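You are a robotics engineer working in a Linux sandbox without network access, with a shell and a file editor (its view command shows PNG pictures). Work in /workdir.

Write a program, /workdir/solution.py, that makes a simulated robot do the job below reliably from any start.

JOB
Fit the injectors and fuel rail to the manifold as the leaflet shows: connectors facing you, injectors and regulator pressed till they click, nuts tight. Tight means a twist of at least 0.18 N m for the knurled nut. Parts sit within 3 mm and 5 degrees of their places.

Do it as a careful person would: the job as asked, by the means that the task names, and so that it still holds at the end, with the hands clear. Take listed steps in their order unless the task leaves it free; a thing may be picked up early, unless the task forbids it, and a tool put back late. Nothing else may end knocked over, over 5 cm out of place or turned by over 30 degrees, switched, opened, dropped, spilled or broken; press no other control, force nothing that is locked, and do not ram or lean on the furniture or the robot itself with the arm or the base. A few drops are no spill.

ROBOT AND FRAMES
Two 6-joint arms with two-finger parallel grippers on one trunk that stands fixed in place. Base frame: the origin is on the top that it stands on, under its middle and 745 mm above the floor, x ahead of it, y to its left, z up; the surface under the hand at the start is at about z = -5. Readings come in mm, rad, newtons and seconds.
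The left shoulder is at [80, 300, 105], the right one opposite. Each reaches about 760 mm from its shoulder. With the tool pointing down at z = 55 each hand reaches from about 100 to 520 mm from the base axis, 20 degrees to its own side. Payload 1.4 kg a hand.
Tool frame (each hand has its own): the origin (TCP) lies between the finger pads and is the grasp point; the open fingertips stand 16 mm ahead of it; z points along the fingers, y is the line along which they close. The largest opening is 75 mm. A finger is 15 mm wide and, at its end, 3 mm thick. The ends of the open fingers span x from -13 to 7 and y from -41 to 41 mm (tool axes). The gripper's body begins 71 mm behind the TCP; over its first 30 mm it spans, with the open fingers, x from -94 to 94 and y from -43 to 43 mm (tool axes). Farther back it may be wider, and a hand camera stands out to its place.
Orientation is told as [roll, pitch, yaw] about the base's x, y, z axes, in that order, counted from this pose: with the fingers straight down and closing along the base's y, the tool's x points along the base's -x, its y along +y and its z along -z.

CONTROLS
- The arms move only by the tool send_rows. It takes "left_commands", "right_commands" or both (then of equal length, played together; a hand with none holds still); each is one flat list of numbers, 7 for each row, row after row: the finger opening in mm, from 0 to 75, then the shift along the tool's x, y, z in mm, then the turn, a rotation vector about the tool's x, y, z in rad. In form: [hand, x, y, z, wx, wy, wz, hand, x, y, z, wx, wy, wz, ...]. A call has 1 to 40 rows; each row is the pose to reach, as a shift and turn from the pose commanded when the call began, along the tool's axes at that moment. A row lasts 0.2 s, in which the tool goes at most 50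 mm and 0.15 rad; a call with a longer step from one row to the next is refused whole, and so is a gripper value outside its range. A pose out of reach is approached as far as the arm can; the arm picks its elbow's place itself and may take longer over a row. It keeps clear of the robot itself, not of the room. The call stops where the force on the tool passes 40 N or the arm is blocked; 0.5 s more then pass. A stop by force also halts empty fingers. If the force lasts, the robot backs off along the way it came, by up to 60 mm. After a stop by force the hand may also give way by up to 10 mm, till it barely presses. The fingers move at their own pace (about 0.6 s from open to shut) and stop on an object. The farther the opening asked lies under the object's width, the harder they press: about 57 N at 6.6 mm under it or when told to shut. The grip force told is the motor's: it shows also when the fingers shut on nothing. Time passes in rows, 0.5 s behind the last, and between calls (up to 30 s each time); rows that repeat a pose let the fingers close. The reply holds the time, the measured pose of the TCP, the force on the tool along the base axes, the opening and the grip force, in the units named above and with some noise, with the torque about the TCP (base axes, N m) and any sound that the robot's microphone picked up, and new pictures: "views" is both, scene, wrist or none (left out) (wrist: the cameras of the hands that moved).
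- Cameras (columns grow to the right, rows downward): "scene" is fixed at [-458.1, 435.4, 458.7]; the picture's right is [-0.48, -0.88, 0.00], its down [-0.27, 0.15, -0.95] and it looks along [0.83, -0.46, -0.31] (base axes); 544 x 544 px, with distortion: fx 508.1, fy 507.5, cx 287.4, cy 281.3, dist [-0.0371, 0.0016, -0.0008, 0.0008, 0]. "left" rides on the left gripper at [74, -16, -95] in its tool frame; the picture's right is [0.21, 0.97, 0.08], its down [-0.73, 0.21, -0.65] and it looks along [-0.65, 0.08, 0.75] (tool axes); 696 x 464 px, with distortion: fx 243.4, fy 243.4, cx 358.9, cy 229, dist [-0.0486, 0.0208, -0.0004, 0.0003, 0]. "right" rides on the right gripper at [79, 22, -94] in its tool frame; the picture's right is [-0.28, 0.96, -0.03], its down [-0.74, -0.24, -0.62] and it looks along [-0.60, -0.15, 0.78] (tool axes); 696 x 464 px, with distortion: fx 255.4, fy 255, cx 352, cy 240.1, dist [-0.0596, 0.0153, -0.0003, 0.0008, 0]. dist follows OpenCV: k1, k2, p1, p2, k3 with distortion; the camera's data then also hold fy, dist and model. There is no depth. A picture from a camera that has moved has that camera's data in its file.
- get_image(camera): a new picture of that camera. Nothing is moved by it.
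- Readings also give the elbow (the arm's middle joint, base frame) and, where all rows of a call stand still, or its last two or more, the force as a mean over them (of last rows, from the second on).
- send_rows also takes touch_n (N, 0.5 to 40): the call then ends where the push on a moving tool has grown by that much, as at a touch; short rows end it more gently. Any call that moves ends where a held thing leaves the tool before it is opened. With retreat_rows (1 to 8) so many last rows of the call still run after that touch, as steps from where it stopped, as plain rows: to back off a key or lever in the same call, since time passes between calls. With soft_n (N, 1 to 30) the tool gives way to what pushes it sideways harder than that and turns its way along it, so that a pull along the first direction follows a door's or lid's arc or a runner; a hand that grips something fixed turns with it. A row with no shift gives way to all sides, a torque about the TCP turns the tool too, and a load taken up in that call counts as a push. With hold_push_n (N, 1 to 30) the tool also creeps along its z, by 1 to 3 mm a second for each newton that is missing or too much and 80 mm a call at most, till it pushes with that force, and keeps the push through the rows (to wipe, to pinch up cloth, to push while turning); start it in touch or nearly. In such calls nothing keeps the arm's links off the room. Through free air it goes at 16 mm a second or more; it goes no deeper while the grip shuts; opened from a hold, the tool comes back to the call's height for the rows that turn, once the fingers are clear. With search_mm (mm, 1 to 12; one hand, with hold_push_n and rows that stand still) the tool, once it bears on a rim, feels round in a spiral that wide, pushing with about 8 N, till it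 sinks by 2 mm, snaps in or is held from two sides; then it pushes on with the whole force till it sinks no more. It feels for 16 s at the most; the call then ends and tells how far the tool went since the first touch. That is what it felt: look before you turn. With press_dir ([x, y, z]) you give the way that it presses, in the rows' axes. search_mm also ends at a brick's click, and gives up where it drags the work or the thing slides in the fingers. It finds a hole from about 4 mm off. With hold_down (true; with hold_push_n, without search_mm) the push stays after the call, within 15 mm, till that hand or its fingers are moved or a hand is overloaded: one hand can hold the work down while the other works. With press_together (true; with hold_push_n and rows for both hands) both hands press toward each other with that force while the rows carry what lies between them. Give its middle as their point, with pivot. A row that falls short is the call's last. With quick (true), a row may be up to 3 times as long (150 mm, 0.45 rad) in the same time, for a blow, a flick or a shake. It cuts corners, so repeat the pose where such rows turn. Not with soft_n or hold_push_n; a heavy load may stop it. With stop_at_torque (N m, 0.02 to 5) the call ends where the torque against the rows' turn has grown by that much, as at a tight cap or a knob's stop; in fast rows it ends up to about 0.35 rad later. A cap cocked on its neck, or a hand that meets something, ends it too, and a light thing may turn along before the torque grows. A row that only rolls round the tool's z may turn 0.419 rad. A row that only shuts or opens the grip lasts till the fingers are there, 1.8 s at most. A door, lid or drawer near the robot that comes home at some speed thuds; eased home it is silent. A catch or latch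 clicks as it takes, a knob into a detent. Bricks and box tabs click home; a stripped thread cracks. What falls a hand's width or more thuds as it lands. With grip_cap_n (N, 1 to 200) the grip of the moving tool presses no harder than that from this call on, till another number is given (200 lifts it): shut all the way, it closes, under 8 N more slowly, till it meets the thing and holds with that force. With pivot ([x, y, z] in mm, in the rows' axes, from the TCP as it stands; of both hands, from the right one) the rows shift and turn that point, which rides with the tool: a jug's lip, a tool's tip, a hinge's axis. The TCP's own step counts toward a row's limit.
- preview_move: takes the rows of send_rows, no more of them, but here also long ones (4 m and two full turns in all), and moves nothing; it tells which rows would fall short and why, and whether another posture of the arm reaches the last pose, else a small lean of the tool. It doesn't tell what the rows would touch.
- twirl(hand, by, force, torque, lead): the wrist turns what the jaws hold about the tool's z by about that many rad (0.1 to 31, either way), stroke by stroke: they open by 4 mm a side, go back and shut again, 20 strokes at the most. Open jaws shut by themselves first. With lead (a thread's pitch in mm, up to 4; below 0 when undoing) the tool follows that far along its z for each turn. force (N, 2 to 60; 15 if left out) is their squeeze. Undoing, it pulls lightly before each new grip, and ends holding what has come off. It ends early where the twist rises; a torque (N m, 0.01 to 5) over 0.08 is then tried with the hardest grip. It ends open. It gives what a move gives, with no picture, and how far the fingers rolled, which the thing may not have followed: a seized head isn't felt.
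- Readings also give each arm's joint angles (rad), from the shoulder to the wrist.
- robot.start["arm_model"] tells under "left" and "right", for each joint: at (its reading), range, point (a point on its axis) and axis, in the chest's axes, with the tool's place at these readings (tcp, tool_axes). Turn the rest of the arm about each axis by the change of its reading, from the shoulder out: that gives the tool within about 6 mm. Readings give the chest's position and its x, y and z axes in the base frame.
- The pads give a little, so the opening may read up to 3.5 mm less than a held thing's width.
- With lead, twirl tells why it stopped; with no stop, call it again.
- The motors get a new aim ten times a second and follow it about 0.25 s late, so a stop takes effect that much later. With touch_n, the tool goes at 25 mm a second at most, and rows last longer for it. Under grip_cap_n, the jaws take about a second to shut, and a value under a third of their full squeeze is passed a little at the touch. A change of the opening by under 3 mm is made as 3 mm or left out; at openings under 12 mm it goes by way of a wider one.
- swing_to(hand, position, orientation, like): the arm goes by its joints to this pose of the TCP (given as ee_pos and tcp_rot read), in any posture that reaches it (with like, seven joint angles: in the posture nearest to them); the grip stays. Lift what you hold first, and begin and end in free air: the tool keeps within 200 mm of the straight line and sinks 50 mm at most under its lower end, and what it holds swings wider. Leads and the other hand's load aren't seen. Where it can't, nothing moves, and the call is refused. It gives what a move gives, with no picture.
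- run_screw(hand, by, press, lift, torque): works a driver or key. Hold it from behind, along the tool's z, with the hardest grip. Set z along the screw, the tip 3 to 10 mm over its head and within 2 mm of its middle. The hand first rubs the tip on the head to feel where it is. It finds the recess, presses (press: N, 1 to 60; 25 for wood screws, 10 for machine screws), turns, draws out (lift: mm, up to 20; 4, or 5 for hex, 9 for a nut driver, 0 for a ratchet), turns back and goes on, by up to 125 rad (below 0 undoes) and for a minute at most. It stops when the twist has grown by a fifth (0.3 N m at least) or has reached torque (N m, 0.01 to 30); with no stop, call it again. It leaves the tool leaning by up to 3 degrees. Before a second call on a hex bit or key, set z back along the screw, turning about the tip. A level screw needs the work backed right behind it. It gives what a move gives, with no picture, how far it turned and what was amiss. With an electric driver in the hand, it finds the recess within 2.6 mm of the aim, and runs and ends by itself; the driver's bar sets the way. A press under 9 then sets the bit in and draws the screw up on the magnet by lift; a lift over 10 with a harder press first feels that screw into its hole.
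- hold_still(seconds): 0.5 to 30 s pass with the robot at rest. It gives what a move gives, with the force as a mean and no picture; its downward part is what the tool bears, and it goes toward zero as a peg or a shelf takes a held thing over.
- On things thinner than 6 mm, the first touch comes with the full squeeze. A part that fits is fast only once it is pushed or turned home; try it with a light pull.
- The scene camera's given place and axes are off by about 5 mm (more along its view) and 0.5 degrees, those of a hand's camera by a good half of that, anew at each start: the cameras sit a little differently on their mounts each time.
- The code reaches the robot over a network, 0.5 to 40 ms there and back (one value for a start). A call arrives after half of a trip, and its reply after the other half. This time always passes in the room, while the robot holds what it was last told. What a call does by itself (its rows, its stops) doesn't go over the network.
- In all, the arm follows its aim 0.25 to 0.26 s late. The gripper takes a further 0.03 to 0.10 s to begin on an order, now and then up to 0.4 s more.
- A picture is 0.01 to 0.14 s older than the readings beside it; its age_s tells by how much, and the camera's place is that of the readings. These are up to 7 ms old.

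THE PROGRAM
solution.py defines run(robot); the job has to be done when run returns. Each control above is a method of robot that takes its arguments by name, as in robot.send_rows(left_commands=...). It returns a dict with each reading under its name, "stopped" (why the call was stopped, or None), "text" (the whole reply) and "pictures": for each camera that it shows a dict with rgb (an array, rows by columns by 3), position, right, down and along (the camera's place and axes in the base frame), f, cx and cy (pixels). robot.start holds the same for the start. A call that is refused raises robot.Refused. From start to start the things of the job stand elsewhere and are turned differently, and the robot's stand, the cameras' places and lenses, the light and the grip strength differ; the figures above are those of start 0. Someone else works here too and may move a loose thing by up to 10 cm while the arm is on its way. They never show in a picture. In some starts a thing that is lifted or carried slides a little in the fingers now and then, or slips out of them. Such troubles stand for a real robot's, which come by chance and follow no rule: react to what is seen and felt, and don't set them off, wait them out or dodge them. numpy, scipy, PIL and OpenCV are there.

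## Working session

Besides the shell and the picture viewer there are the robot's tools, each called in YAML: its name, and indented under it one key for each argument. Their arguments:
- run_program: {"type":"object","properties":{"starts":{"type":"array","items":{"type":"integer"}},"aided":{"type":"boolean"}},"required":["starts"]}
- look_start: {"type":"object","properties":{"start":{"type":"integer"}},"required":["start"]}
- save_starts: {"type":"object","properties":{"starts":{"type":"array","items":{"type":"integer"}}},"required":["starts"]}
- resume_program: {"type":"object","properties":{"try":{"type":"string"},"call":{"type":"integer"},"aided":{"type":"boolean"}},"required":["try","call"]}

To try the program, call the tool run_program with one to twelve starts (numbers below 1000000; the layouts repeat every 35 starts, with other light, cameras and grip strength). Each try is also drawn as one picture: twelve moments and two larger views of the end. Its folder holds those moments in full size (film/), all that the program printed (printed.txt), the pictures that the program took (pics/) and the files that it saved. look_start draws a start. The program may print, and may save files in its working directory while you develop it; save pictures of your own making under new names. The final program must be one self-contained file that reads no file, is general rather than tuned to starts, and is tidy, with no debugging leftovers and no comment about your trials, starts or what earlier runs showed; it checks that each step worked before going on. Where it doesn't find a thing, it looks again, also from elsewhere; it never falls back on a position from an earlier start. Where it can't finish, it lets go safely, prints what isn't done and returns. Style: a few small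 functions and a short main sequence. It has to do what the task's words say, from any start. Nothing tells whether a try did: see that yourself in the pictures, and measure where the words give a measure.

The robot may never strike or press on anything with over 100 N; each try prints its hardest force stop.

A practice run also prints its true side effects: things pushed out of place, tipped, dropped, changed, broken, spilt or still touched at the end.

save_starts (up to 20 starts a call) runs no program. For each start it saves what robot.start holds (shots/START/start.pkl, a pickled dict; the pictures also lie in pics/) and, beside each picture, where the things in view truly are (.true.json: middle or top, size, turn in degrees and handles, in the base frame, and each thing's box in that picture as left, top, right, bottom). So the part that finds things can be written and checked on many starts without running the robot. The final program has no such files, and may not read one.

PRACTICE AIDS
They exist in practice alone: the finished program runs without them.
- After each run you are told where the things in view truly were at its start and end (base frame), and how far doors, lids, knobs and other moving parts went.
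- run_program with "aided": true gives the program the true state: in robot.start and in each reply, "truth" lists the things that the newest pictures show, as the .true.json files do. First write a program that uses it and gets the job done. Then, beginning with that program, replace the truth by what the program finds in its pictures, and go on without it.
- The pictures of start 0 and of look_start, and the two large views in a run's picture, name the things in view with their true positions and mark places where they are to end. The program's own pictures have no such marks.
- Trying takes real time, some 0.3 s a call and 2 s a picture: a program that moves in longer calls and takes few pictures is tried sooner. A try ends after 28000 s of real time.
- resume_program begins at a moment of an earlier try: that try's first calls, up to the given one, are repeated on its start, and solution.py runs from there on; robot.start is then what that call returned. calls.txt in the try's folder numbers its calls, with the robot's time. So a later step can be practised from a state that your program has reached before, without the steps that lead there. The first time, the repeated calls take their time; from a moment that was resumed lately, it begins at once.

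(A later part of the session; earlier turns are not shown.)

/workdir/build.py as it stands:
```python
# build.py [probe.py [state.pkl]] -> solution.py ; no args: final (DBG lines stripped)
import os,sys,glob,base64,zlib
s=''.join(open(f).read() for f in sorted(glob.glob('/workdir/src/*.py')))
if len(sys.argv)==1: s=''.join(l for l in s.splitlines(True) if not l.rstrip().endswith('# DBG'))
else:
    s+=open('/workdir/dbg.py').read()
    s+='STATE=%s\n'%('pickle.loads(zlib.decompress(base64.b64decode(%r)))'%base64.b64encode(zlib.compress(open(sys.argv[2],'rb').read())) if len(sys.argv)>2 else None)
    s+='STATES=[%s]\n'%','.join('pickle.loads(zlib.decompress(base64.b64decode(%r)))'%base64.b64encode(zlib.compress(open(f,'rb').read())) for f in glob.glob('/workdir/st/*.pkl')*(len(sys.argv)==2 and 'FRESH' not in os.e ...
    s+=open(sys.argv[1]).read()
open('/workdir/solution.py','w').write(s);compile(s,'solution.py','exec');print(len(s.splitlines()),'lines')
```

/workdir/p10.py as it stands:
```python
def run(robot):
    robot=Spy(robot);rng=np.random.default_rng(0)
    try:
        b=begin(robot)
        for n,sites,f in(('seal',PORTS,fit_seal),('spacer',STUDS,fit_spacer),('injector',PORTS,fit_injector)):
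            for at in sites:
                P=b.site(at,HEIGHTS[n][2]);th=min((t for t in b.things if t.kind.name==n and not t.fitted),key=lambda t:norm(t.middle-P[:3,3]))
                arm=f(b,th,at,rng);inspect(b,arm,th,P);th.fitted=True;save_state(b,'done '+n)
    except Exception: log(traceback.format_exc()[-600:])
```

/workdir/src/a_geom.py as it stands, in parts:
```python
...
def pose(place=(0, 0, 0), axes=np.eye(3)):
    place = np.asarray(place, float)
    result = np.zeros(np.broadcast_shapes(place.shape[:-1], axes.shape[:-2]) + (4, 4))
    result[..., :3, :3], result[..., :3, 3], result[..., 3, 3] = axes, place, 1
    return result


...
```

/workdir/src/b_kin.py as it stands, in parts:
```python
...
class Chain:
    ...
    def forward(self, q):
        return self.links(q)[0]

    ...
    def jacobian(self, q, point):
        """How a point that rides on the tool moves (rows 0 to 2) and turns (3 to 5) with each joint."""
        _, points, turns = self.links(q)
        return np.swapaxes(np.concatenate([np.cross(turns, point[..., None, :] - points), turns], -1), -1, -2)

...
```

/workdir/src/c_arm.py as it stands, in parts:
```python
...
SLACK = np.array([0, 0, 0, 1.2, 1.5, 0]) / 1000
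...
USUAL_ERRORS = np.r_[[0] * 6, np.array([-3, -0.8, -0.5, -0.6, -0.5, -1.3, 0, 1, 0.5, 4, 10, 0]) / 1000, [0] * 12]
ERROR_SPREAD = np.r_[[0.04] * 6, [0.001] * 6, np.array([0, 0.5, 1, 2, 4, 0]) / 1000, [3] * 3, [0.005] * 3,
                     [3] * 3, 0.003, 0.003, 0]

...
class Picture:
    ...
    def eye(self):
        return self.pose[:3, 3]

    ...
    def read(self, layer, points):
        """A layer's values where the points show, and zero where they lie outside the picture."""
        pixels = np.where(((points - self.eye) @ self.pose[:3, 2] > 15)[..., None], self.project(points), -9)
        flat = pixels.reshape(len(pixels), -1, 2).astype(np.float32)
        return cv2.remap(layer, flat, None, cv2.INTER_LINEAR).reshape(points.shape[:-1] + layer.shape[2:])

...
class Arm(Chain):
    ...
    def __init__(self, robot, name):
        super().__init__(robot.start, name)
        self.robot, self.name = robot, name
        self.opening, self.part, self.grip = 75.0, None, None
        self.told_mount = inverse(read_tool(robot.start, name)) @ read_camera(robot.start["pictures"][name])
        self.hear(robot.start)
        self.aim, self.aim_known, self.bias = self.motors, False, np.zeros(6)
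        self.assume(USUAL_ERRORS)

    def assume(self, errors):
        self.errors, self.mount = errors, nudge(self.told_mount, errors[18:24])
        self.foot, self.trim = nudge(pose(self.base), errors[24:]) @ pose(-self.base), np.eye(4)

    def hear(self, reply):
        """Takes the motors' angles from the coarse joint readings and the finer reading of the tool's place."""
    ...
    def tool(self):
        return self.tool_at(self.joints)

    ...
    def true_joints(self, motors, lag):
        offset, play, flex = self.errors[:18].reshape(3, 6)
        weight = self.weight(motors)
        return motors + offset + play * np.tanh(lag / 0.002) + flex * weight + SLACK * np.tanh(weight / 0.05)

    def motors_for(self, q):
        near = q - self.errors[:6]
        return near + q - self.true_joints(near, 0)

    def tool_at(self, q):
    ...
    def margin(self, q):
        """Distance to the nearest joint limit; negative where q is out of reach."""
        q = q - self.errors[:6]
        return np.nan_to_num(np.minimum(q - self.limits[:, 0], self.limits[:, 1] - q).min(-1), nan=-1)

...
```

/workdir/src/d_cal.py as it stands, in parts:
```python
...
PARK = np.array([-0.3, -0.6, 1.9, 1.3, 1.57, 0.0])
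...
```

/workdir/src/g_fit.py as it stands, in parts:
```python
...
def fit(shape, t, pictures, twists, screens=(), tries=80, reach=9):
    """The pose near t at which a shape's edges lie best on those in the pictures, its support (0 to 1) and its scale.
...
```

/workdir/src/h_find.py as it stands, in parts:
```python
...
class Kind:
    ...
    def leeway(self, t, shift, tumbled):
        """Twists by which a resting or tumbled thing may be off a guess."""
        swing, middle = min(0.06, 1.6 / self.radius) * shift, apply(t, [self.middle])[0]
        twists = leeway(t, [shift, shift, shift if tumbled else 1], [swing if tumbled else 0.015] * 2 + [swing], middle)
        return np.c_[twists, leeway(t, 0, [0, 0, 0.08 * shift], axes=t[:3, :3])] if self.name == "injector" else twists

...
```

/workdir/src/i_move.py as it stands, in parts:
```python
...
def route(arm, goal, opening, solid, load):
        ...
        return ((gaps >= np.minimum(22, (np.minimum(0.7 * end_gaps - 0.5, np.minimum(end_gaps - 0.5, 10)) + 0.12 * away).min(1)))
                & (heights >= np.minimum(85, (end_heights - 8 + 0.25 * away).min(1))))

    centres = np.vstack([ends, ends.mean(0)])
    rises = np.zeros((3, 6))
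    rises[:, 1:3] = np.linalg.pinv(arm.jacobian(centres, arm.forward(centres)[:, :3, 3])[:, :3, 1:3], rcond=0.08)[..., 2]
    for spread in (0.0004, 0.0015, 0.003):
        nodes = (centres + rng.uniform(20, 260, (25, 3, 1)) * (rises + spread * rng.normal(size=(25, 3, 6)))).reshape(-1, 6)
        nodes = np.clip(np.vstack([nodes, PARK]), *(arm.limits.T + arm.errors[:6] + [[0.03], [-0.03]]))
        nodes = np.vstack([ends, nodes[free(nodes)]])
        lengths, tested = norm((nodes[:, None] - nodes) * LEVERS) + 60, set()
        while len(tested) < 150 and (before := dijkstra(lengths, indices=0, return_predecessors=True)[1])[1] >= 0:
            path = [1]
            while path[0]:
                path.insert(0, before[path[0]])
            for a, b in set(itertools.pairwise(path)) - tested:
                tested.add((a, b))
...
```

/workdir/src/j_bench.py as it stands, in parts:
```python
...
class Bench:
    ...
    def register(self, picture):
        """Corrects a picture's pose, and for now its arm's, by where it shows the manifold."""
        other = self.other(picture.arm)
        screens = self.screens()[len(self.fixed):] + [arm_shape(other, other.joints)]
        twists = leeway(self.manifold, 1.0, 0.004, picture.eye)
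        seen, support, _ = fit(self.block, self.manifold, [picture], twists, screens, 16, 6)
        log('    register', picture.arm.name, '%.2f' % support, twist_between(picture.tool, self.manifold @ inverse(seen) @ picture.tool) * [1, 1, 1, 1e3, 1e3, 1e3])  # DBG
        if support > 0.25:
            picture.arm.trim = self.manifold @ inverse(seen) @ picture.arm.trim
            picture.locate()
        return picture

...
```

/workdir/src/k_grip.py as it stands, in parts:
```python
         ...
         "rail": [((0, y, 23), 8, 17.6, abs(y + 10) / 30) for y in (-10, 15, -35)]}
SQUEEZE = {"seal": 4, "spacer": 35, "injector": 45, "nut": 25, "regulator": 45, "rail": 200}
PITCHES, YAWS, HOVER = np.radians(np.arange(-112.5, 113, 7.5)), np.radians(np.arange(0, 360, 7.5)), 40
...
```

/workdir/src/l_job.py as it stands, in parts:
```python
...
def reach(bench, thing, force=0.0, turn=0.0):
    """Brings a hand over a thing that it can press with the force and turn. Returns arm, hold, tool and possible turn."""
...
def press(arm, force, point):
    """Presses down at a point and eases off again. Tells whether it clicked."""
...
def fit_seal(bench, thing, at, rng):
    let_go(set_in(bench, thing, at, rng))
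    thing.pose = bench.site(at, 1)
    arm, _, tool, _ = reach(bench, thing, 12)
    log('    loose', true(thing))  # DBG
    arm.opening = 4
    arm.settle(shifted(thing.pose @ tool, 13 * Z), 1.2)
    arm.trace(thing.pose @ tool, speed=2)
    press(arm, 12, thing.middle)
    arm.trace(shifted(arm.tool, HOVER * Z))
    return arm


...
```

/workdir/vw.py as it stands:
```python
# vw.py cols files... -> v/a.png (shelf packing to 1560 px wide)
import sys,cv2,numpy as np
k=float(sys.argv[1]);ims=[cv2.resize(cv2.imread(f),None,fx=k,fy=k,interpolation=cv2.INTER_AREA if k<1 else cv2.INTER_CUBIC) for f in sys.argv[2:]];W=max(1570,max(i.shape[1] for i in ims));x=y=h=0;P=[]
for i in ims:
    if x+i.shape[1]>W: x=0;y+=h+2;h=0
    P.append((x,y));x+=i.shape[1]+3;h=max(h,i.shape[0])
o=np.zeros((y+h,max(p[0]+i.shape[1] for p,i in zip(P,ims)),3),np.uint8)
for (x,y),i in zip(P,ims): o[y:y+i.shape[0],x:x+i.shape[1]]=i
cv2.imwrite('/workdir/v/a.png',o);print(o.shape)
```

```bash
cd /workdir && python3 - <<'E'
import re
def sub(f,a,b):
    s=open(f).read();assert s.count(a)==1,(f,a,s.count(a));open(f,'w').write(s.replace(a,b))
f='src/c_arm.py'
sub(f,'''ERROR_SPREAD = np.r_[[0.04] * 6, [0.001] * 6, np.array([0, 0.5, 1, 2, 4, 0]) / 1000, [3] * 3, [0.005] * 3,
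                     [3] * 3, 0.003, 0.003, 0]''','''ERROR_SPREAD = np.r_[[0.015] * 3, [0.06] * 3, [0.001] * 6, np.array([0, 0.5, 1, 2, 4, 0]) / 1000, [3] * 3, [0.005] * 3,
                     [2] * 3, 0.002, 0.002, 0]''')
sub(f,'''        self.aim, self.aim_known, self.bias = self.motors, False, np.zeros(6)
''','''        self.home, self.aim, self.aim_known, self.bias = self.motors, self.motors, False, np.zeros(6)
''')
sub(f,'''@ pose(-self.base), np.eye(4)
''','''@ pose(-self.base), np.eye(4)
        self.zeroing = np.r_[(self.forward(self.home) - self.forward(self.home + errors[:6]))[:3, 3], 0, 0, 0]
''')
sub(f,'''        offset, play, flex = self.errors[:18].reshape(3, 6)
        weight = self.weight(motors)
        return motors + offset + play * np.tanh(lag / 0.002) + flex * weight + SLACK * np.tanh(weight / 0.05)

    def motors_for(self, q):
        near = q - self.errors[:6]
        return near + q - self.true_joints(near, 0)
''','''        play, flex = self.errors[6:18].reshape(2, 6)
        weight = self.weight(motors)
        return motors + self.offsets(motors) + play * np.tanh(lag / 0.002) + flex * weight + SLACK * np.tanh(weight / 0.05)

    def offsets(self, motors):
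        """The joints' offsets, with the shift that makes the tool's place read true in the home posture."""
        shift = np.linalg.inv(self.jacobian(motors, Z) + 1e-9 * np.eye(6)) @ self.zeroing
        return self.errors[:6] + shift / np.maximum(abs(shift).max(-1, keepdims=True) / 0.14, 1)

    def motors_for(self, q):
        motors = q
        for _ in range(5):
            motors = motors + q - self.true_joints(motors, 0)
        return motors
''')
sub(f,"        q = q - self.errors[:6]\n","        q = q - self.offsets(q)\n")
sub('src/i_move.py',"nodes = np.clip(np.vstack([nodes, PARK]), *(arm.limits.T + arm.errors[:6] + [[0.03], [-0.03]]))","nodes = arm.true_joints(np.clip(np.vstack([nodes, PARK]), *(arm.limits + [0.03, -0.03]).T), 0)")
sub('src/j_bench.py','''        twists = leeway(self.manifold, 1.0, 0.004, picture.eye)
        seen, support, _ = fit(self.block, self.manifold, [picture], twists, screens, 16, 6)''','''        twists = leeway(self.manifold, 1.5, 0.005, picture.tool[:3, 3])
        seen, support, _ = fit(self.block, self.manifold, [picture], twists, screens, 60, 12)''')
sub('src/k_grip.py','"seal": 4,','"seal": 8,')
sub('src/l_job.py','reach(bench, thing, 12)','reach(bench, thing, 20)')
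sub('src/l_job.py','press(arm, 12, thing.middle)','press(arm, 20, thing.middle)')
open('ed.py','w').write('''def sub(f,a,b):
    import glob
    f=glob.glob('/workdir/src/'+f+'_*')[0] if len(f)==1 else f
    s=open(f).read();assert s.count(a)==1,(f,a,s.count(a));open(f,'w').write(s.replace(a,b))
''')
E
rm st/*; python3 build.py p10.py
```

```text
1586 lines
```

run_program:
  starts: [3,13,4]
  aided: true

```text
start 3: the program ran to its end; ended at 338 s after 213 calls; force stops 0; side effects: none; picture: runs/023_start3/film.png
truly, at the start (base frame, mm): injector seal middle [496.0, 181.0, 0.0], turned 42.0 degrees; injector seal middle [313.0, 237.0, 0.0], turned 61.0 degrees; injector seal middle [155.0, 363.0, 0.0], turned 7.0 degrees; injector seal middle [568.0, 234.0, 0.0], turned 5.0 degrees; fuel rail middle [297.0, -23.0, 19.0], turned -118.0 degrees; rail spacer middle [181.0, -243.0, 26.0], turned 171.0 degrees; rail spacer middle [335.0, -210.0, 26.0], turned -171.0 degrees; orange injector middle [410.0, 450.0, 4.0], turned 41.0 degrees; orange injector middle [268.0, 318.0, 4.0], turned -71.0 degrees; orange injector middle [324.0, 208.0, 4.0], turned -84.0 degrees; orange injector middle [615.0, 360.0, 4.0], turned 136.0 degrees; knurled nut middle [427.0, -317.0, 2.0], turned 8.0 degrees; knurled nut middle [156.0, -186.0, 2.0], turned -130.0 degrees; injector stand middle [432.0, 246.0, 14.0], turned -107.0 degrees; leaflet middle [640.0, -39.0, 134.0], turned -93.0 degrees
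truly, at the end (base frame, mm): injector seal middle [399.0, 102.0, 40.0], turned 23.0 degrees; injector seal middle [391.0, 29.0, 40.0], turned 177.0 degrees; injector seal middle [375.0, -115.0, 43.0], turned -137.0 degrees; injector seal middle [382.0, -43.0, 40.0], turned 101.0 degrees; fuel rail middle [297.0, -23.0, 19.0], turned -118.0 degrees; rail spacer middle [335.0, -210.0, 26.0], turned -171.0 degrees; orange injector middle [410.0, 450.0, 4.0], turned 41.0 degrees; orange injector middle [268.0, 318.0, 4.0], turned -71.0 degrees; orange injector middle [276.0, 186.0, 4.0], turned -67.0 degrees; orange injector middle [615.0, 360.0, 4.0], turned 136.0 degrees; knurled nut middle [427.0, -317.0, 2.0], turned 8.0 degrees; pressure regulator middle [171.0, -42.0, 13.0], turned -85.0 degrees; regulator stand middle [258.0, -217.0, 4.0], turned -55.0 degrees; leaflet middle [640.0, -39.0, 134.0], turned -93.0 degrees; injector stand middle [432.0, 246.0, 14.0], turned -107.0 degrees

start 13: the program ran to its end; ended at 134 s after 81 calls; force stops 0; side effects: none; picture: runs/023_start13/film.png
truly, at the start (base frame, mm): injector seal middle [324.0, 308.0, 5.0], turned 28.0 degrees; injector seal middle [136.0, -44.0, 5.0], turned 81.0 degrees; injector seal middle [456.0, -406.0, 5.0], turned -29.0 degrees; injector seal middle [280.0, 364.0, 5.0], turned -162.0 degrees; fuel rail middle [254.0, -126.0, 25.0], turned -89.0 degrees; rail spacer middle [186.0, -394.0, 35.0], turned 23.0 degrees; rail spacer middle [358.0, -335.0, 35.0], turned 32.0 degrees; orange injector middle [335.0, 89.0, 12.0], turned 38.0 degrees; orange injector middle [218.0, 224.0, 10.0], turned -7.0 degrees; orange injector middle [289.0, 173.0,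 10.0], turned 154.0 degrees; orange injector middle [499.0, 193.0, 10.0], turned 180.0 degrees; knurled nut middle [448.0, 102.0, 8.0], turned -79.0 degrees; knurled nut middle [306.0, -237.0, 8.0], turned 62.0 degrees; pressure regulator middle [325.0, -474.0, 20.0], turned 166.0 degrees; injector stand middle [391.0, 169.0, 15.0], turned -89.0 degrees; regulator stand middle [282.0, -365.0, 11.0], turned -127.0 degrees
truly, at the end (base frame, mm): injector seal middle [324.0, 308.0, 5.0], turned 28.0 degrees; injector seal middle [137.0, -45.0, 5.0], turned 83.0 degrees; injector seal middle [456.0, -406.0, 5.0], turned -29.0 degrees; injector seal middle [280.0, 364.0, 5.0], turned -162.0 degrees; fuel rail middle [254.0, -126.0, 25.0], turned -89.0 degrees; rail spacer middle [186.0, -394.0, 35.0], turned 23.0 degrees; rail spacer middle [358.0, -335.0, 35.0], turned 32.0 degrees; orange injector middle [335.0, 89.0, 12.0], turned 38.0 degrees; orange injector middle [218.0, 224.0, 10.0], turned -7.0 degrees; orange injector middle [289.0, 173.0, 10.0], turned 154.0 degrees; orange injector middle [499.0, 193.0, 10.0], turned 180.0 degrees; knurled nut middle [448.0, 102.0, 8.0], turned -79.0 degrees; knurled nut middle [306.0, -237.0, 8.0], turned 62.0 degrees; pressure regulator middle [325.0, -474.0, 20.0], turned 166.0 degrees; injector stand middle [391.0, 169.0, 15.0], turned -89.0 degrees; regulator stand middle [282.0, -365.0, 11.0], turned -127.0 degrees

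start 4: the program ran to its end; ended at 519 s after 344 calls; force stops 0; side effects: none; picture: runs/023_start4/film.png
truly, at the start (base frame, mm): injector seal middle [410.0, -310.0, -4.0], turned -164.0 degrees; injector seal middle [443.0, 121.0, -4.0], turned 47.0 degrees; injector seal middle [237.0, 34.0, -4.0], turned -133.0 degrees; fuel rail middle [206.0, -195.0, 13.0], turned -82.0 degrees; rail spacer middle [476.0, -285.0, 22.0], turned -92.0 degrees; rail spacer middle [434.0, -440.0, 22.0], turned 135.0 degrees; orange injector middle [538.0, 290.0, 0.0], turned 62.0 degrees; orange injector middle [261.0, -56.0, 0.0], turned -167.0 degrees; orange injector middle [107.0, 71.0, 0.0], turned -54.0 degrees; orange injector middle [448.0, 255.0, 0.0], turned 7.0 degrees; knurled nut middle [266.0, -481.0, -2.0], turned 91.0 degrees; pressure regulator middle [561.0, -364.0, 9.0], turned -20.0 degrees; regulator stand middle [363.0, -370.0, 19.0], turned 66.0 degrees; injector stand middle [323.0, 255.0, 4.0], turned -86.0 degrees; leaflet middle [632.0, 1.0, 131.0], turned -78.0 degrees; leaflet middle [392.0, 665.0, 131.0], turned -171.0 degrees
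truly, at the end (base frame, mm): injector seal middle [394.0, -121.0, 35.0], turned -96.0 degrees; injector seal middle [372.0, 20.0, 35.0], turned -122.0 degrees; injector seal middle [407.0, -191.0, 38.0], turned 77.0 degrees; fuel rail middle [206.0, -195.0, 13.0], turned -82.0 degrees; rail spacer middle [402.0, -11.0, 65.0], turned -154.0 degrees; rail spacer middle [423.0, -152.0, 65.0], turned -122.0 degrees; orange injector middle [538.0, 290.0, 0.0], turned 62.0 degrees; orange injector middle [428.0, 119.0, 1.0], turned 52.0 degrees; orange injector middle [107.0, 71.0, 0.0], turned -54.0 degrees; orange injector middle [448.0, 255.0, 0.0], turned 7.0 degrees; knurled nut middle [300.0, 121.0, -2.0], turned -179.0 degrees; knurled nut middle [266.0, -481.0, -2.0], turned 91.0 degrees; pressure regulator middle [561.0, -364.0, 9.0], turned -20.0 degrees; leaflet middle [632.0, 1.0, 131.0], turned -78.0 degrees; injector stand middle [323.0, 255.0, 4.0], turned -86.0 degrees; regulator stand middle [363.0, -370.0, 19.0], turned 66.0 degrees
```

```bash
cd /workdir && for s in 3 13 4; do cp runs/023_start$s/s/0072_state.pkl st/$s.pkl; done; cut -c1-230 runs/023_start13/out.txt | tail -n +3; echo; cut -c1-230 runs/023_start3/out.txt | grep -v 'settle\|travel' | tail -n 32
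```

```text
72 92    seal [284.   360.     5.67] 1.08
72 92    seal [328.   304.     5.67] 1.11
72 92    injector stand [392. 144.  16.] 0.97
72 92    regulator stand [ 280. -364.   12.] 1.10
72 92    injector [284.   188.    11.33] 0.89
72 92    injector [328.    76.    11.33] 1.04
72 92    injector [224. 216.  10.] 0.97
72 92    injector [508. 232.  10.] 0.93
72 92    regulator [ 320.   -480.     20.67] 1.21
72 92    nut [ 300.   -232.     11.33] 1.16
72 92    nut [444.   104.    11.33] 1.03
72 92    spacer [ 352.   -332.     34.33] 1.36
72 92    spacer [ 180.   -396.     34.33] 1.03
72 92 stock rail[ 240. -134.   23.] seal[135. -42.   5.] seal[ 454. -406.    5.] seal[280. 366.   5.] seal[324. 309.   5.] injector stand[389. 170.  15.] regulator stand[ 281. -364.   11.] injector[297. 183.  10.] injector[331.  7
72 92 == state survey cpu 63 real 148
72 92 plan seal [135.08 -42.42   4.71] direct 0.08 right hold 0 pitch 0 [369.09   2.04  48.86]
72 92   travel right 1 [1.14 0.13 1.95 1.08 1.55 0.87]
74 126     refit seal 0.68 0.87 [ 0.21 -0.25 -0.41  0.06 -0.26  0.06]
75 127     settle right 1 [ 0.31 -0.6  -0.58] [0. 0. 0. 0. 0. 0.]
76 128     settle right 1 [ 0.23 -0.8  -0.82] [0. 0. 0. 0. 0. 0.]
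78 131   grip seal width 14.3 of 21.5 10.7 off [ 1.18 -0.22  0.58]
81 134 b,'done '+n)
  File "solution.py", line 1463, in fit_seal
    let_go(set_in(bench, thing, at, rng))
           ~~~~~~^^^^^^^^^^^^^^^^^^^^^^^
  File "solution.py", line 1449, in set_in
    arm, goal = bring(bench, thing, bench.site(at, low), rim + 18, rng)
                ~~~~~^^^^^^^^^^^^^^^^^^^^^^^^^^^^^^^^^^^^^^^^^^^^^^^^^^
  File "solution.py", line 1362, in bring
    take(bench, arm, thing, hold, tool)
    ~~~~^^^^^^^^^^^^^^^^^^^^^^^^^^^^^^^
  File "solution.py", line 1330, in take
    raise Mishap(f"the fingers missed the {thing.kind.name}")
<run_path>.Mishap: the fingers missed the seal


172 283     feel [0.37 0.46 3.9 ] -> [-0.53 -0.17  1.35] [-0.1, 0.5, 1.0] [([382.0, -44.0, 45.0], 'tilt', 2, 'yaw', 101.0, [39.0, 50.0])]
172 283     down [-0.53 -0.17  2.32] [-0.1, 0.5, 1.0] [([382.0, -44.0, 45.0], 'tilt', 2, 'yaw', 101.0, [39.0, 50.0])]
178 287   reach seal 1.53 left hold 0 pitch 7 turn 0
181 291     register left 0.52 [ 0.58  0.32 -0.07  0.32 -3.73  0.24]
181 291     loose [([382.0, -43.0, 40.0], 'tilt', 0, 'yaw', 101.0, [35.0, 45.0])]
184 297     press 20 [374.86 -44.5   59.86] [0.5, 0.1, 17.6] False
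189 303     register left 0.54 [-0.11 -0.06  0.3  -0.8  -0.08 -0.61]
189 303     register right 0.42 [-0.83 -0.64  0.61 -2.62 -0.28 -2.89]
189 303     refit seal 0.74 1.24 [-0.34 -0.18 -1.08 -0.97  0.88 -0.01]
189 303   inspect seal [-0.32 -0.21 -0.11] tilt 1.3 yaw -0.0 [([382.0, -43.0, 40.0], 'tilt', 0, 'yaw', 101.0, [35.0, 45.0])]
189 303 == state done seal cpu 78 real 311
189 303 plan seal [151.75 362.62   4.36] direct 0.75 left hold 0 pitch 15 [ 373.34 -116.22   43.16]
192 312     refit seal 0.77 1.28 [-0.32  0.17 -0.41 -0.08 -0.46 -0.26]
197 317   grip seal width 14.5 of 19.3 8.1 off [-0.29  0.34  0.07]
203 331     register left 0.52 [ 0.83  0.05  0.24 -4.49 -0.74 -0.67]
204 331     register right 0.36 [-0.85 -0.71  0.47 -3.79 -3.62 -1.07]
204 331     sight seal 0.46 [ 0.1   0.78 -0.85 -0.3   3.92 -0.05]
204 331 == state over seal cpu 80 real 333
208 336     feel [0.39 1.31 0.81] -> [0.41 1.13 0.92] [1.4, -1.5, 0.1] [([374.0, -115.0, 43.0], 'tilt', 4, 'yaw', -138.0, [37.0, 49.0])]
208 336     down [0.41 1.13 1.88] [1.4, -1.5, 0.1] [([374.0, -115.0, 43.0], 'tilt', 4, 'yaw', -138.0, [37.0, 49.0])]
213 338 in(bench, thing, at, rng))
    ~~~~~~^^^^^^^^^^^^^^^^^^^^^^^^^^^^^^^
  File "solution.py", line 1342, in let_go
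    arm.trace(shifted(arm.tool, lift * Z), speed=10)
    ~~~~~~~~~^^^^^^^^^^^^^^^^^^^^^^^^^^^^^^^^^^^^^^^
  File "solution.py", line 349, in trace
    self.play(wanted[1:] + lead + self.bias + np.linspace(0, lean + np.zeros(6), len(rows))[1:], **options)
    ~~~~~~~~~^^^^^^^^^^^^^^^^^^^^^^^^^^^^^^^^^^^^^^^^^^^^^^^^^^^^^^^^^^^^^^^^^^^^^^^^^^^^^^^^^^^^^^^^^^^^^^
  File "solution.py", line 311, in play
    raise Mishap("a pose is out of reach")
<run_path>.Mishap: a pose is out of reach
```

```bash
cd /workdir && cut -c1-230 runs/023_start4/out.txt | grep -v 'settle\|travel' | tail -n 75
```

```text
183 286 == state done seal cpu 81 real 309
183 286 plan seal [201.32 238.48   4.94] direct 1.47 right hold 0 pitch -30 [ 402.67 -190.84   42.44]
186 298     refit seal 0.65 0.94 [ 2.92 -0.15 -0.03  0.58 -0.02 -0.74]
194 306   grip seal width 14.2 of 18.8 5.9 off [-1.03  1.23 -0.65]
200 322     register left 0.46 [-0.05  0.47  0.66  3.81  2.07  0.04]
201 322     register right 0.47 [-0.37 -2.68 -1.2   2.84  3.76  5.25]
201 322     sight seal 0.34 [-1.1   2.82 -0.1  -0.32 -2.29  0.11]
201 322 == state over seal cpu 86 real 338
204 325     feel [1.19 0.04 3.85] -> [ 0.96 -0.28  0.59] [0.0, -0.1, -0.9] [([408.0, -190.0, 40.0], 'tilt', 3, 'yaw', 60.0, [35.0, 45.0])]
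204 325     down [ 0.96 -0.28  1.53] [0.0, -0.1, -0.9] [([408.0, -190.0, 40.0], 'tilt', 3, 'yaw', 60.0, [35.0, 45.0])]
210 329   reach seal 1.27 right hold 0 pitch -7 turn 0
213 339     register right 0.53 [-1.2  -1.01 -0.38  2.36  2.66  1.76]
213 339     loose [([407.0, -191.0, 38.0], 'tilt', 25, 'yaw', 69.0, [29.0, 48.0])]
219 347     press 20 [ 400.41 -190.79   65.39] [-2.4, -0.6, 16.0] False
224 360     register right 0.55 [ 0.52 -0.54 -0.39  0.66 -0.04 -1.76]
224 360     register left 0.50 [ 0.41  0.73 -1.11  0.73 -3.84  0.4 ]
224 360     refit seal 0.69 1.15 [  3.72   0.33   2.28   3.01 -24.14   0.17]
224 360   inspect seal [ 3.72 -0.25  3.21] tilt 24.5 yaw 0.2 [([407.0, -191.0, 38.0], 'tilt', 27, 'yaw', 77.0, [28.0, 47.0])]
224 360 == state done seal cpu 91 real 367
224 360 plan spacer [ 473.44 -285.19   30.72] direct 0.11 right hold 0 pitch -30 [399.19 -10.59  43.33]
227 370     refit spacer 0.60 1.33 [ 1.04  2.54  0.24 -0.05  0.32  0.05]
234 376   grip spacer width 16.0 of 17.7 29.0 off [1.15 0.16 0.99]
241 388     register left 0.51 [ 1.25  0.07  0.12 -1.82  3.84  4.2 ]
242 388     register right 0.51 [-1.46  1.29 -1.3   1.03 -0.58  4.19]
242 388     sight spacer 0.54 [ 0.46  0.04 -0.8   0.33  0.08 -0.18]
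242 388 == state over spacer cpu 94 real 394
245 392     feel [ 0.97 -0.1   3.82] -> [ 0.5   0.25 -6.23] [1.4, 1.3, 0.4] [([401.0, -12.0, 146.0], 'tilt', 1, 'yaw', -154.0, [114.0, 177.0])]
246 397     down [1.33 2.28 0.73] [-1.3, -0.8, 0.7] [([401.0, -11.0, 65.0], 'tilt', 1, 'yaw', -154.0, [34.0, 96.0])]
255 403     register right 0.51 [ 0.08 -1.75  0.12  0.3  -0.88 -2.91]
255 403     register left 0.47 [ 1.43 -0.21  0.91 -1.92 -0.35  3.32]
255 403     refit spacer 0.62 1.37 [-0.78 -1.84 -0.31 -0.42  0.61 -0.02]
255 403   inspect spacer [0.61 0.35 0.42] tilt 0.2 yaw -75.0 [([402.0, -11.0, 65.0], 'tilt', 0, 'yaw', -154.0, [34.0, 96.0])]
255 403 == state done spacer cpu 95 real 411
255 403 plan spacer [ 431.02 -439.84   30.74] direct 0.06 right hold 0 pitch -22 [ 421.29 -151.76   43.4 ]
258 412     refit spacer 0.65 1.45 [-0.39 -1.79  0.95  0.15  0.06 -0.01]
267 421   grip spacer width 16.0 of 17.7 29.9 off [ 0.51 -0.4  -1.06]
273 435     register left 0.54 [ 1.78  0.59 -1.6   0.39  1.53  3.33]
274 435     register right 0.50 [ 0.46  0.86 -2.56 -5.79  1.22  6.78]
274 435     sight spacer 0.62 [ 2.47  0.9  -1.8  -0.17 -0.52  0.08]
274 435 == state over spacer cpu 96 real 445
277 439     feel [-0.17 -0.73  3.38] -> [-0.51  0.13 -7.55] [1.3, 1.0, 0.4] [([423.0, -153.0, 145.0], 'tilt', 1, 'yaw', -122.0, [114.0, 176.0])]
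278 443     down [0.31 1.62 0.12] [0.3, -0.5, 0.4] [([423.0, -152.0, 66.0], 'tilt', 1, 'yaw', -122.0, [35.0, 97.0])]
287 452     register right 0.45 [-0.48 -0.25  0.05  0.42  5.31  1.21]
287 452     register left 0.46 [ 0.69  0.44 -1.01  3.69 -1.33  0.47]
287 452     refit spacer 0.64 1.42 [-1.12 -1.6   0.23 -0.48  0.43 -0.05]
287 452   inspect spacer [-0.8   0.15  0.35] tilt 0.6 yaw 37.7 [([423.0, -152.0, 65.0], 'tilt', 0, 'yaw', -122.0, [34.0, 96.0])]
287 452 == state done spacer cpu 97 real 464
287 452 plan injector [260.33 -44.33   9.67] direct 0.70 left hold 0 pitch 45 [369.52  20.92  33.89]
290 459     refit injector 0.56 1.33 [ 0.59  1.59  2.22 -1.61  5.3   0.88]
297 465   grip injector width 9.6 of 11.3 50.1 off [ 0.71 -0.02 -0.13]
305 479     register left 0.59 [ 0.23 -1.11  0.3   2.9   1.87  2.96]
306 479     register right 0.37 [ 1.24 -1.44 -1.83 -1.53  2.67 -1.71]
306 479     sight injector 0.47 [-1.34 -1.17  2.35  1.2  -0.18  0.04]
306 479 == state over injector cpu 100 real 486
310 484     feel [-0.53 -0.04  2.84] -> [-0.45  0.56 -3.47] [-0.4, 0.0, 1.5] [([369.0, 26.0, 76.0], 'tilt', 1, 'yaw', -160.0, [35.0, 118.0])]
313 488     feel [ 0.88 -0.73  4.2 ] -> [ 4.83 -2.51  0.22] [0.0, -0.5, 3.6] [([372.0, 23.0, 80.0], 'tilt', 2, 'yaw', -162.0, [38.0, 122.0])]
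317 493     feel [-0.22 -0.73  3.85] -> [ 1.96 -0.31  0.06] [0.3, 0.2, 2.2] [([369.0, 24.0, 80.0], 'tilt', 3, 'yaw', -162.0, [38.0, 122.0])]
322 499     feel [-0.25  0.05  4.36] -> [ 1.72  1.15 -0.18] [-1.0, 0.2, 2.9] [([368.0, 25.0, 80.0], 'tilt', 4, 'yaw', -163.0, [37.0, 122.0])]
327 504     feel [-0.49  0.11  1.43] -> [ 4.06  1.7  -0.31] [-0.6, -1.3, 2.8] [([369.0, 25.0, 80.0], 'tilt', 6, 'yaw', -164.0, [37.0, 122.0])]
331 509     feel [-0.42 -0.1   3.44] -> [ 1.3   0.52 -0.76] [-0.5, -1.9, 5.0] [([366.0, 24.0, 79.0], 'tilt', 9, 'yaw', -165.0, [36.0, 122.0])]
334 513     feel [ 1.35 -1.26  3.26] -> [ 1.94 -0.71 -4.12] [0.0, -0.1, 2.4] [([366.0, 21.0, 76.0], 'tilt', 11, 'yaw', -165.0, [33.0, 119.0])]
335 514     down [ 2.65 -0.87 10.27] [0.6, -0.6, 4.0] [([366.0, 22.0, 76.0], 'tilt', 9, 'yaw', -165.0, [33.0, 119.0])]
341 518 == state loose injector cpu 100 real 527
344 519     register left 0.58 [ 0.19 -0.34  0.2  -0.55  1.41 -1.68]
344 519     register right 0.40 [ 0.78 -1.13 -1.38 -1.03  2.92 -0.17]
344 519     refit injector 0.14 0.17 [-5.41  1.14 -0.99 -1.52  2.05 -1.5 ]
344 519 Traceback (most recent call last):
  File "solution.py", line 1585, in run
    arm=f(b,th,at,rng);inspect(b,arm,th,P);th.fitted=True;save_state(b,'done '+n)
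  File "solution.py", line 1485, in fit_injector
    off = inspect(bench, arm, thing, site)
  File "solution.py", line 1393, in inspect
    raise Moved(f"the {thing.kind.name} is not where it was put")
<run_path>.Moved: the injector is not where it was put
```

```bash
cd /workdir && ls runs/023_start4/s | tail -12 | tr '\n' ' '; python3 vw.py 1.4 runs/023_start4/s/0306_sight.jpg runs/023_start4/s/03*_down.jpg runs/023_start4/s/0344_refit.jpg runs/023_start4/s/0201_sight.jpg runs/023_start4/s/0206_down.jpg runs/023_start4/s/0224_refit.jpg; grep 'loose\|inspect\|sight\|down\|grip' runs/023_start4/out.txt | head -16 | cut -c1-200;  grep 'loose\|inspect\|sight\|down\|grip' runs/023_start3/out.txt | head -16 | cut -c1-200
```

```text
0287_refit.jpg 0287_refit.pkl 0287_state.pkl 0290_refit.jpg 0290_refit.pkl 0306_sight.jpg 0306_sight.pkl 0306_state.pkl 0337_down.jpg 0341_state.pkl 0344_refit.jpg 0344_refit.pkl (1096, 1459, 3)
80 134   grip seal width 14.0 of 18.8 5.9 off [ 1.07 -0.91 -0.51]
89 150     sight seal 0.46 [ 1.96  0.65 -1.02 -0.47 -1.95 -0.02]
95 158     down [-1.51  0.24  1.16] [0.2, -0.1, 0.6] [([370.0, 21.0, 38.0], 'tilt', 2, 'yaw', -125.0, [33.0, 43.0])]
104 166     loose [([371.0, 20.0, 35.0], 'tilt', 0, 'yaw', -125.0, [30.0, 40.0])]
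112 179   inspect seal [-0.64 -0.07  0.11] tilt 0.4 yaw -0.0 [([371.0, 20.0, 35.0], 'tilt', 0, 'yaw', -125.0, [30.0, 40.0])]
120 192   grip seal width 14.0 of 18.8 6.2 off [ 1.02 -0.44  0.8 ]
127 202     sight seal 0.41 [ 0.65  0.78 -0.25 -0.12 -1.67 -0.01]
129 205     down [-0.79  0.03  1.2 ] [-0.3, -0.2, 0.3] [([382.0, -51.0, 39.0], 'tilt', 1, 'yaw', -166.0, [34.0, 44.0])]
138 215     loose [([382.0, -50.0, 39.0], 'tilt', 1, 'yaw', -169.0, [34.0, 44.0])]
146 229   inspect seal [-0.27 -0.73 -0.07] tilt 2.1 yaw -0.0 [([383.0, -51.0, 35.0], 'tilt', 0, 'yaw', -167.0, [30.0, 40.0])]
156 247   grip seal width 13.4 of 18.8 7.0 off [-0.29  1.15 -0.78]
164 259     sight seal 0.36 [-0.92  1.38  0.09 -0.31 -1.29  0.01]
166 262     down [-0.72  0.46  1.64] [-0.2, 0.8, 2.9] [([393.0, -120.0, 39.0], 'tilt', 2, 'yaw', -93.0, [34.0, 44.0])]
175 271     loose [([393.0, -120.0, 39.0], 'tilt', 2, 'yaw', -96.0, [34.0, 44.0])]
183 286   inspect seal [-0.33  0.51  0.02] tilt 0.7 yaw -0.0 [([394.0, -121.0, 35.0], 'tilt', 0, 'yaw', -96.0, [30.0, 40.0])]
194 306   grip seal width 14.2 of 18.8 5.9 off [-1.03  1.23 -0.65]
79 132   grip seal width 14.5 of 19.3 8.1 off [ 0.51 -0.39 -0.5 ]
87 144     sight seal 0.31 [ 0.7   0.24 -1.65  0.1  -1.35  0.  ]
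90 148     down [0.47 0.14 1.98] [-0.1, -0.4, 1.8] [([401.0, 102.0, 44.0], 'tilt', 1, 'yaw', 23.0, [39.0, 49.0])]
99 158     loose [([400.0, 102.0, 44.0], 'tilt', 2, 'yaw', 23.0, [39.0, 49.0])]
107 174   inspect seal [-0.15  0.01 -0.11] tilt 1.8 yaw 0.0 [([399.0, 102.0, 40.0], 'tilt', 0, 'yaw', 23.0, [35.0, 45.0])]
117 190   grip seal width 14.5 of 19.3 8.3 off [-0.65 -1.53  0.59]
127 211     sight seal 0.37 [-0.74 -0.01 -0.99  0.03 -0.51  0.  ]
129 214     down [-0.21 -0.64  2.01] [-0.2, 0.5, -0.6] [([392.0, 29.0, 44.0], 'tilt', 0, 'yaw', 177.0, [39.0, 49.0])]
138 223     loose [([392.0, 29.0, 44.0], 'tilt', 0, 'yaw', 177.0, [39.0, 49.0])]
148 237   inspect seal [ 0.08 -0.08  0.02] tilt 0.4 yaw 0.0 [([391.0, 29.0, 40.0], 'tilt', 0, 'yaw', 177.0, [35.0, 45.0])]
161 261   grip seal width 14.5 of 19.3 8.6 off [ 0.52 -0.89 -1.67]
170 280     sight seal 0.38 [-0.09 -0.51  0.65  0.03 -2.09 -0.01]
172 283     down [-0.53 -0.17  2.32] [-0.1, 0.5, 1.0] [([382.0, -44.0, 45.0], 'tilt', 2, 'yaw', 101.0, [39.0, 50.0])]
181 291     loose [([382.0, -43.0, 40.0], 'tilt', 0, 'yaw', 101.0, [35.0, 45.0])]
189 303   inspect seal [-0.32 -0.21 -0.11] tilt 1.3 yaw -0.0 [([382.0, -43.0, 40.0], 'tilt', 0, 'yaw', 101.0, [35.0, 45.0])]
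197 317   grip seal width 14.5 of 19.3 8.1 off [-0.29  0.34  0.07]
```

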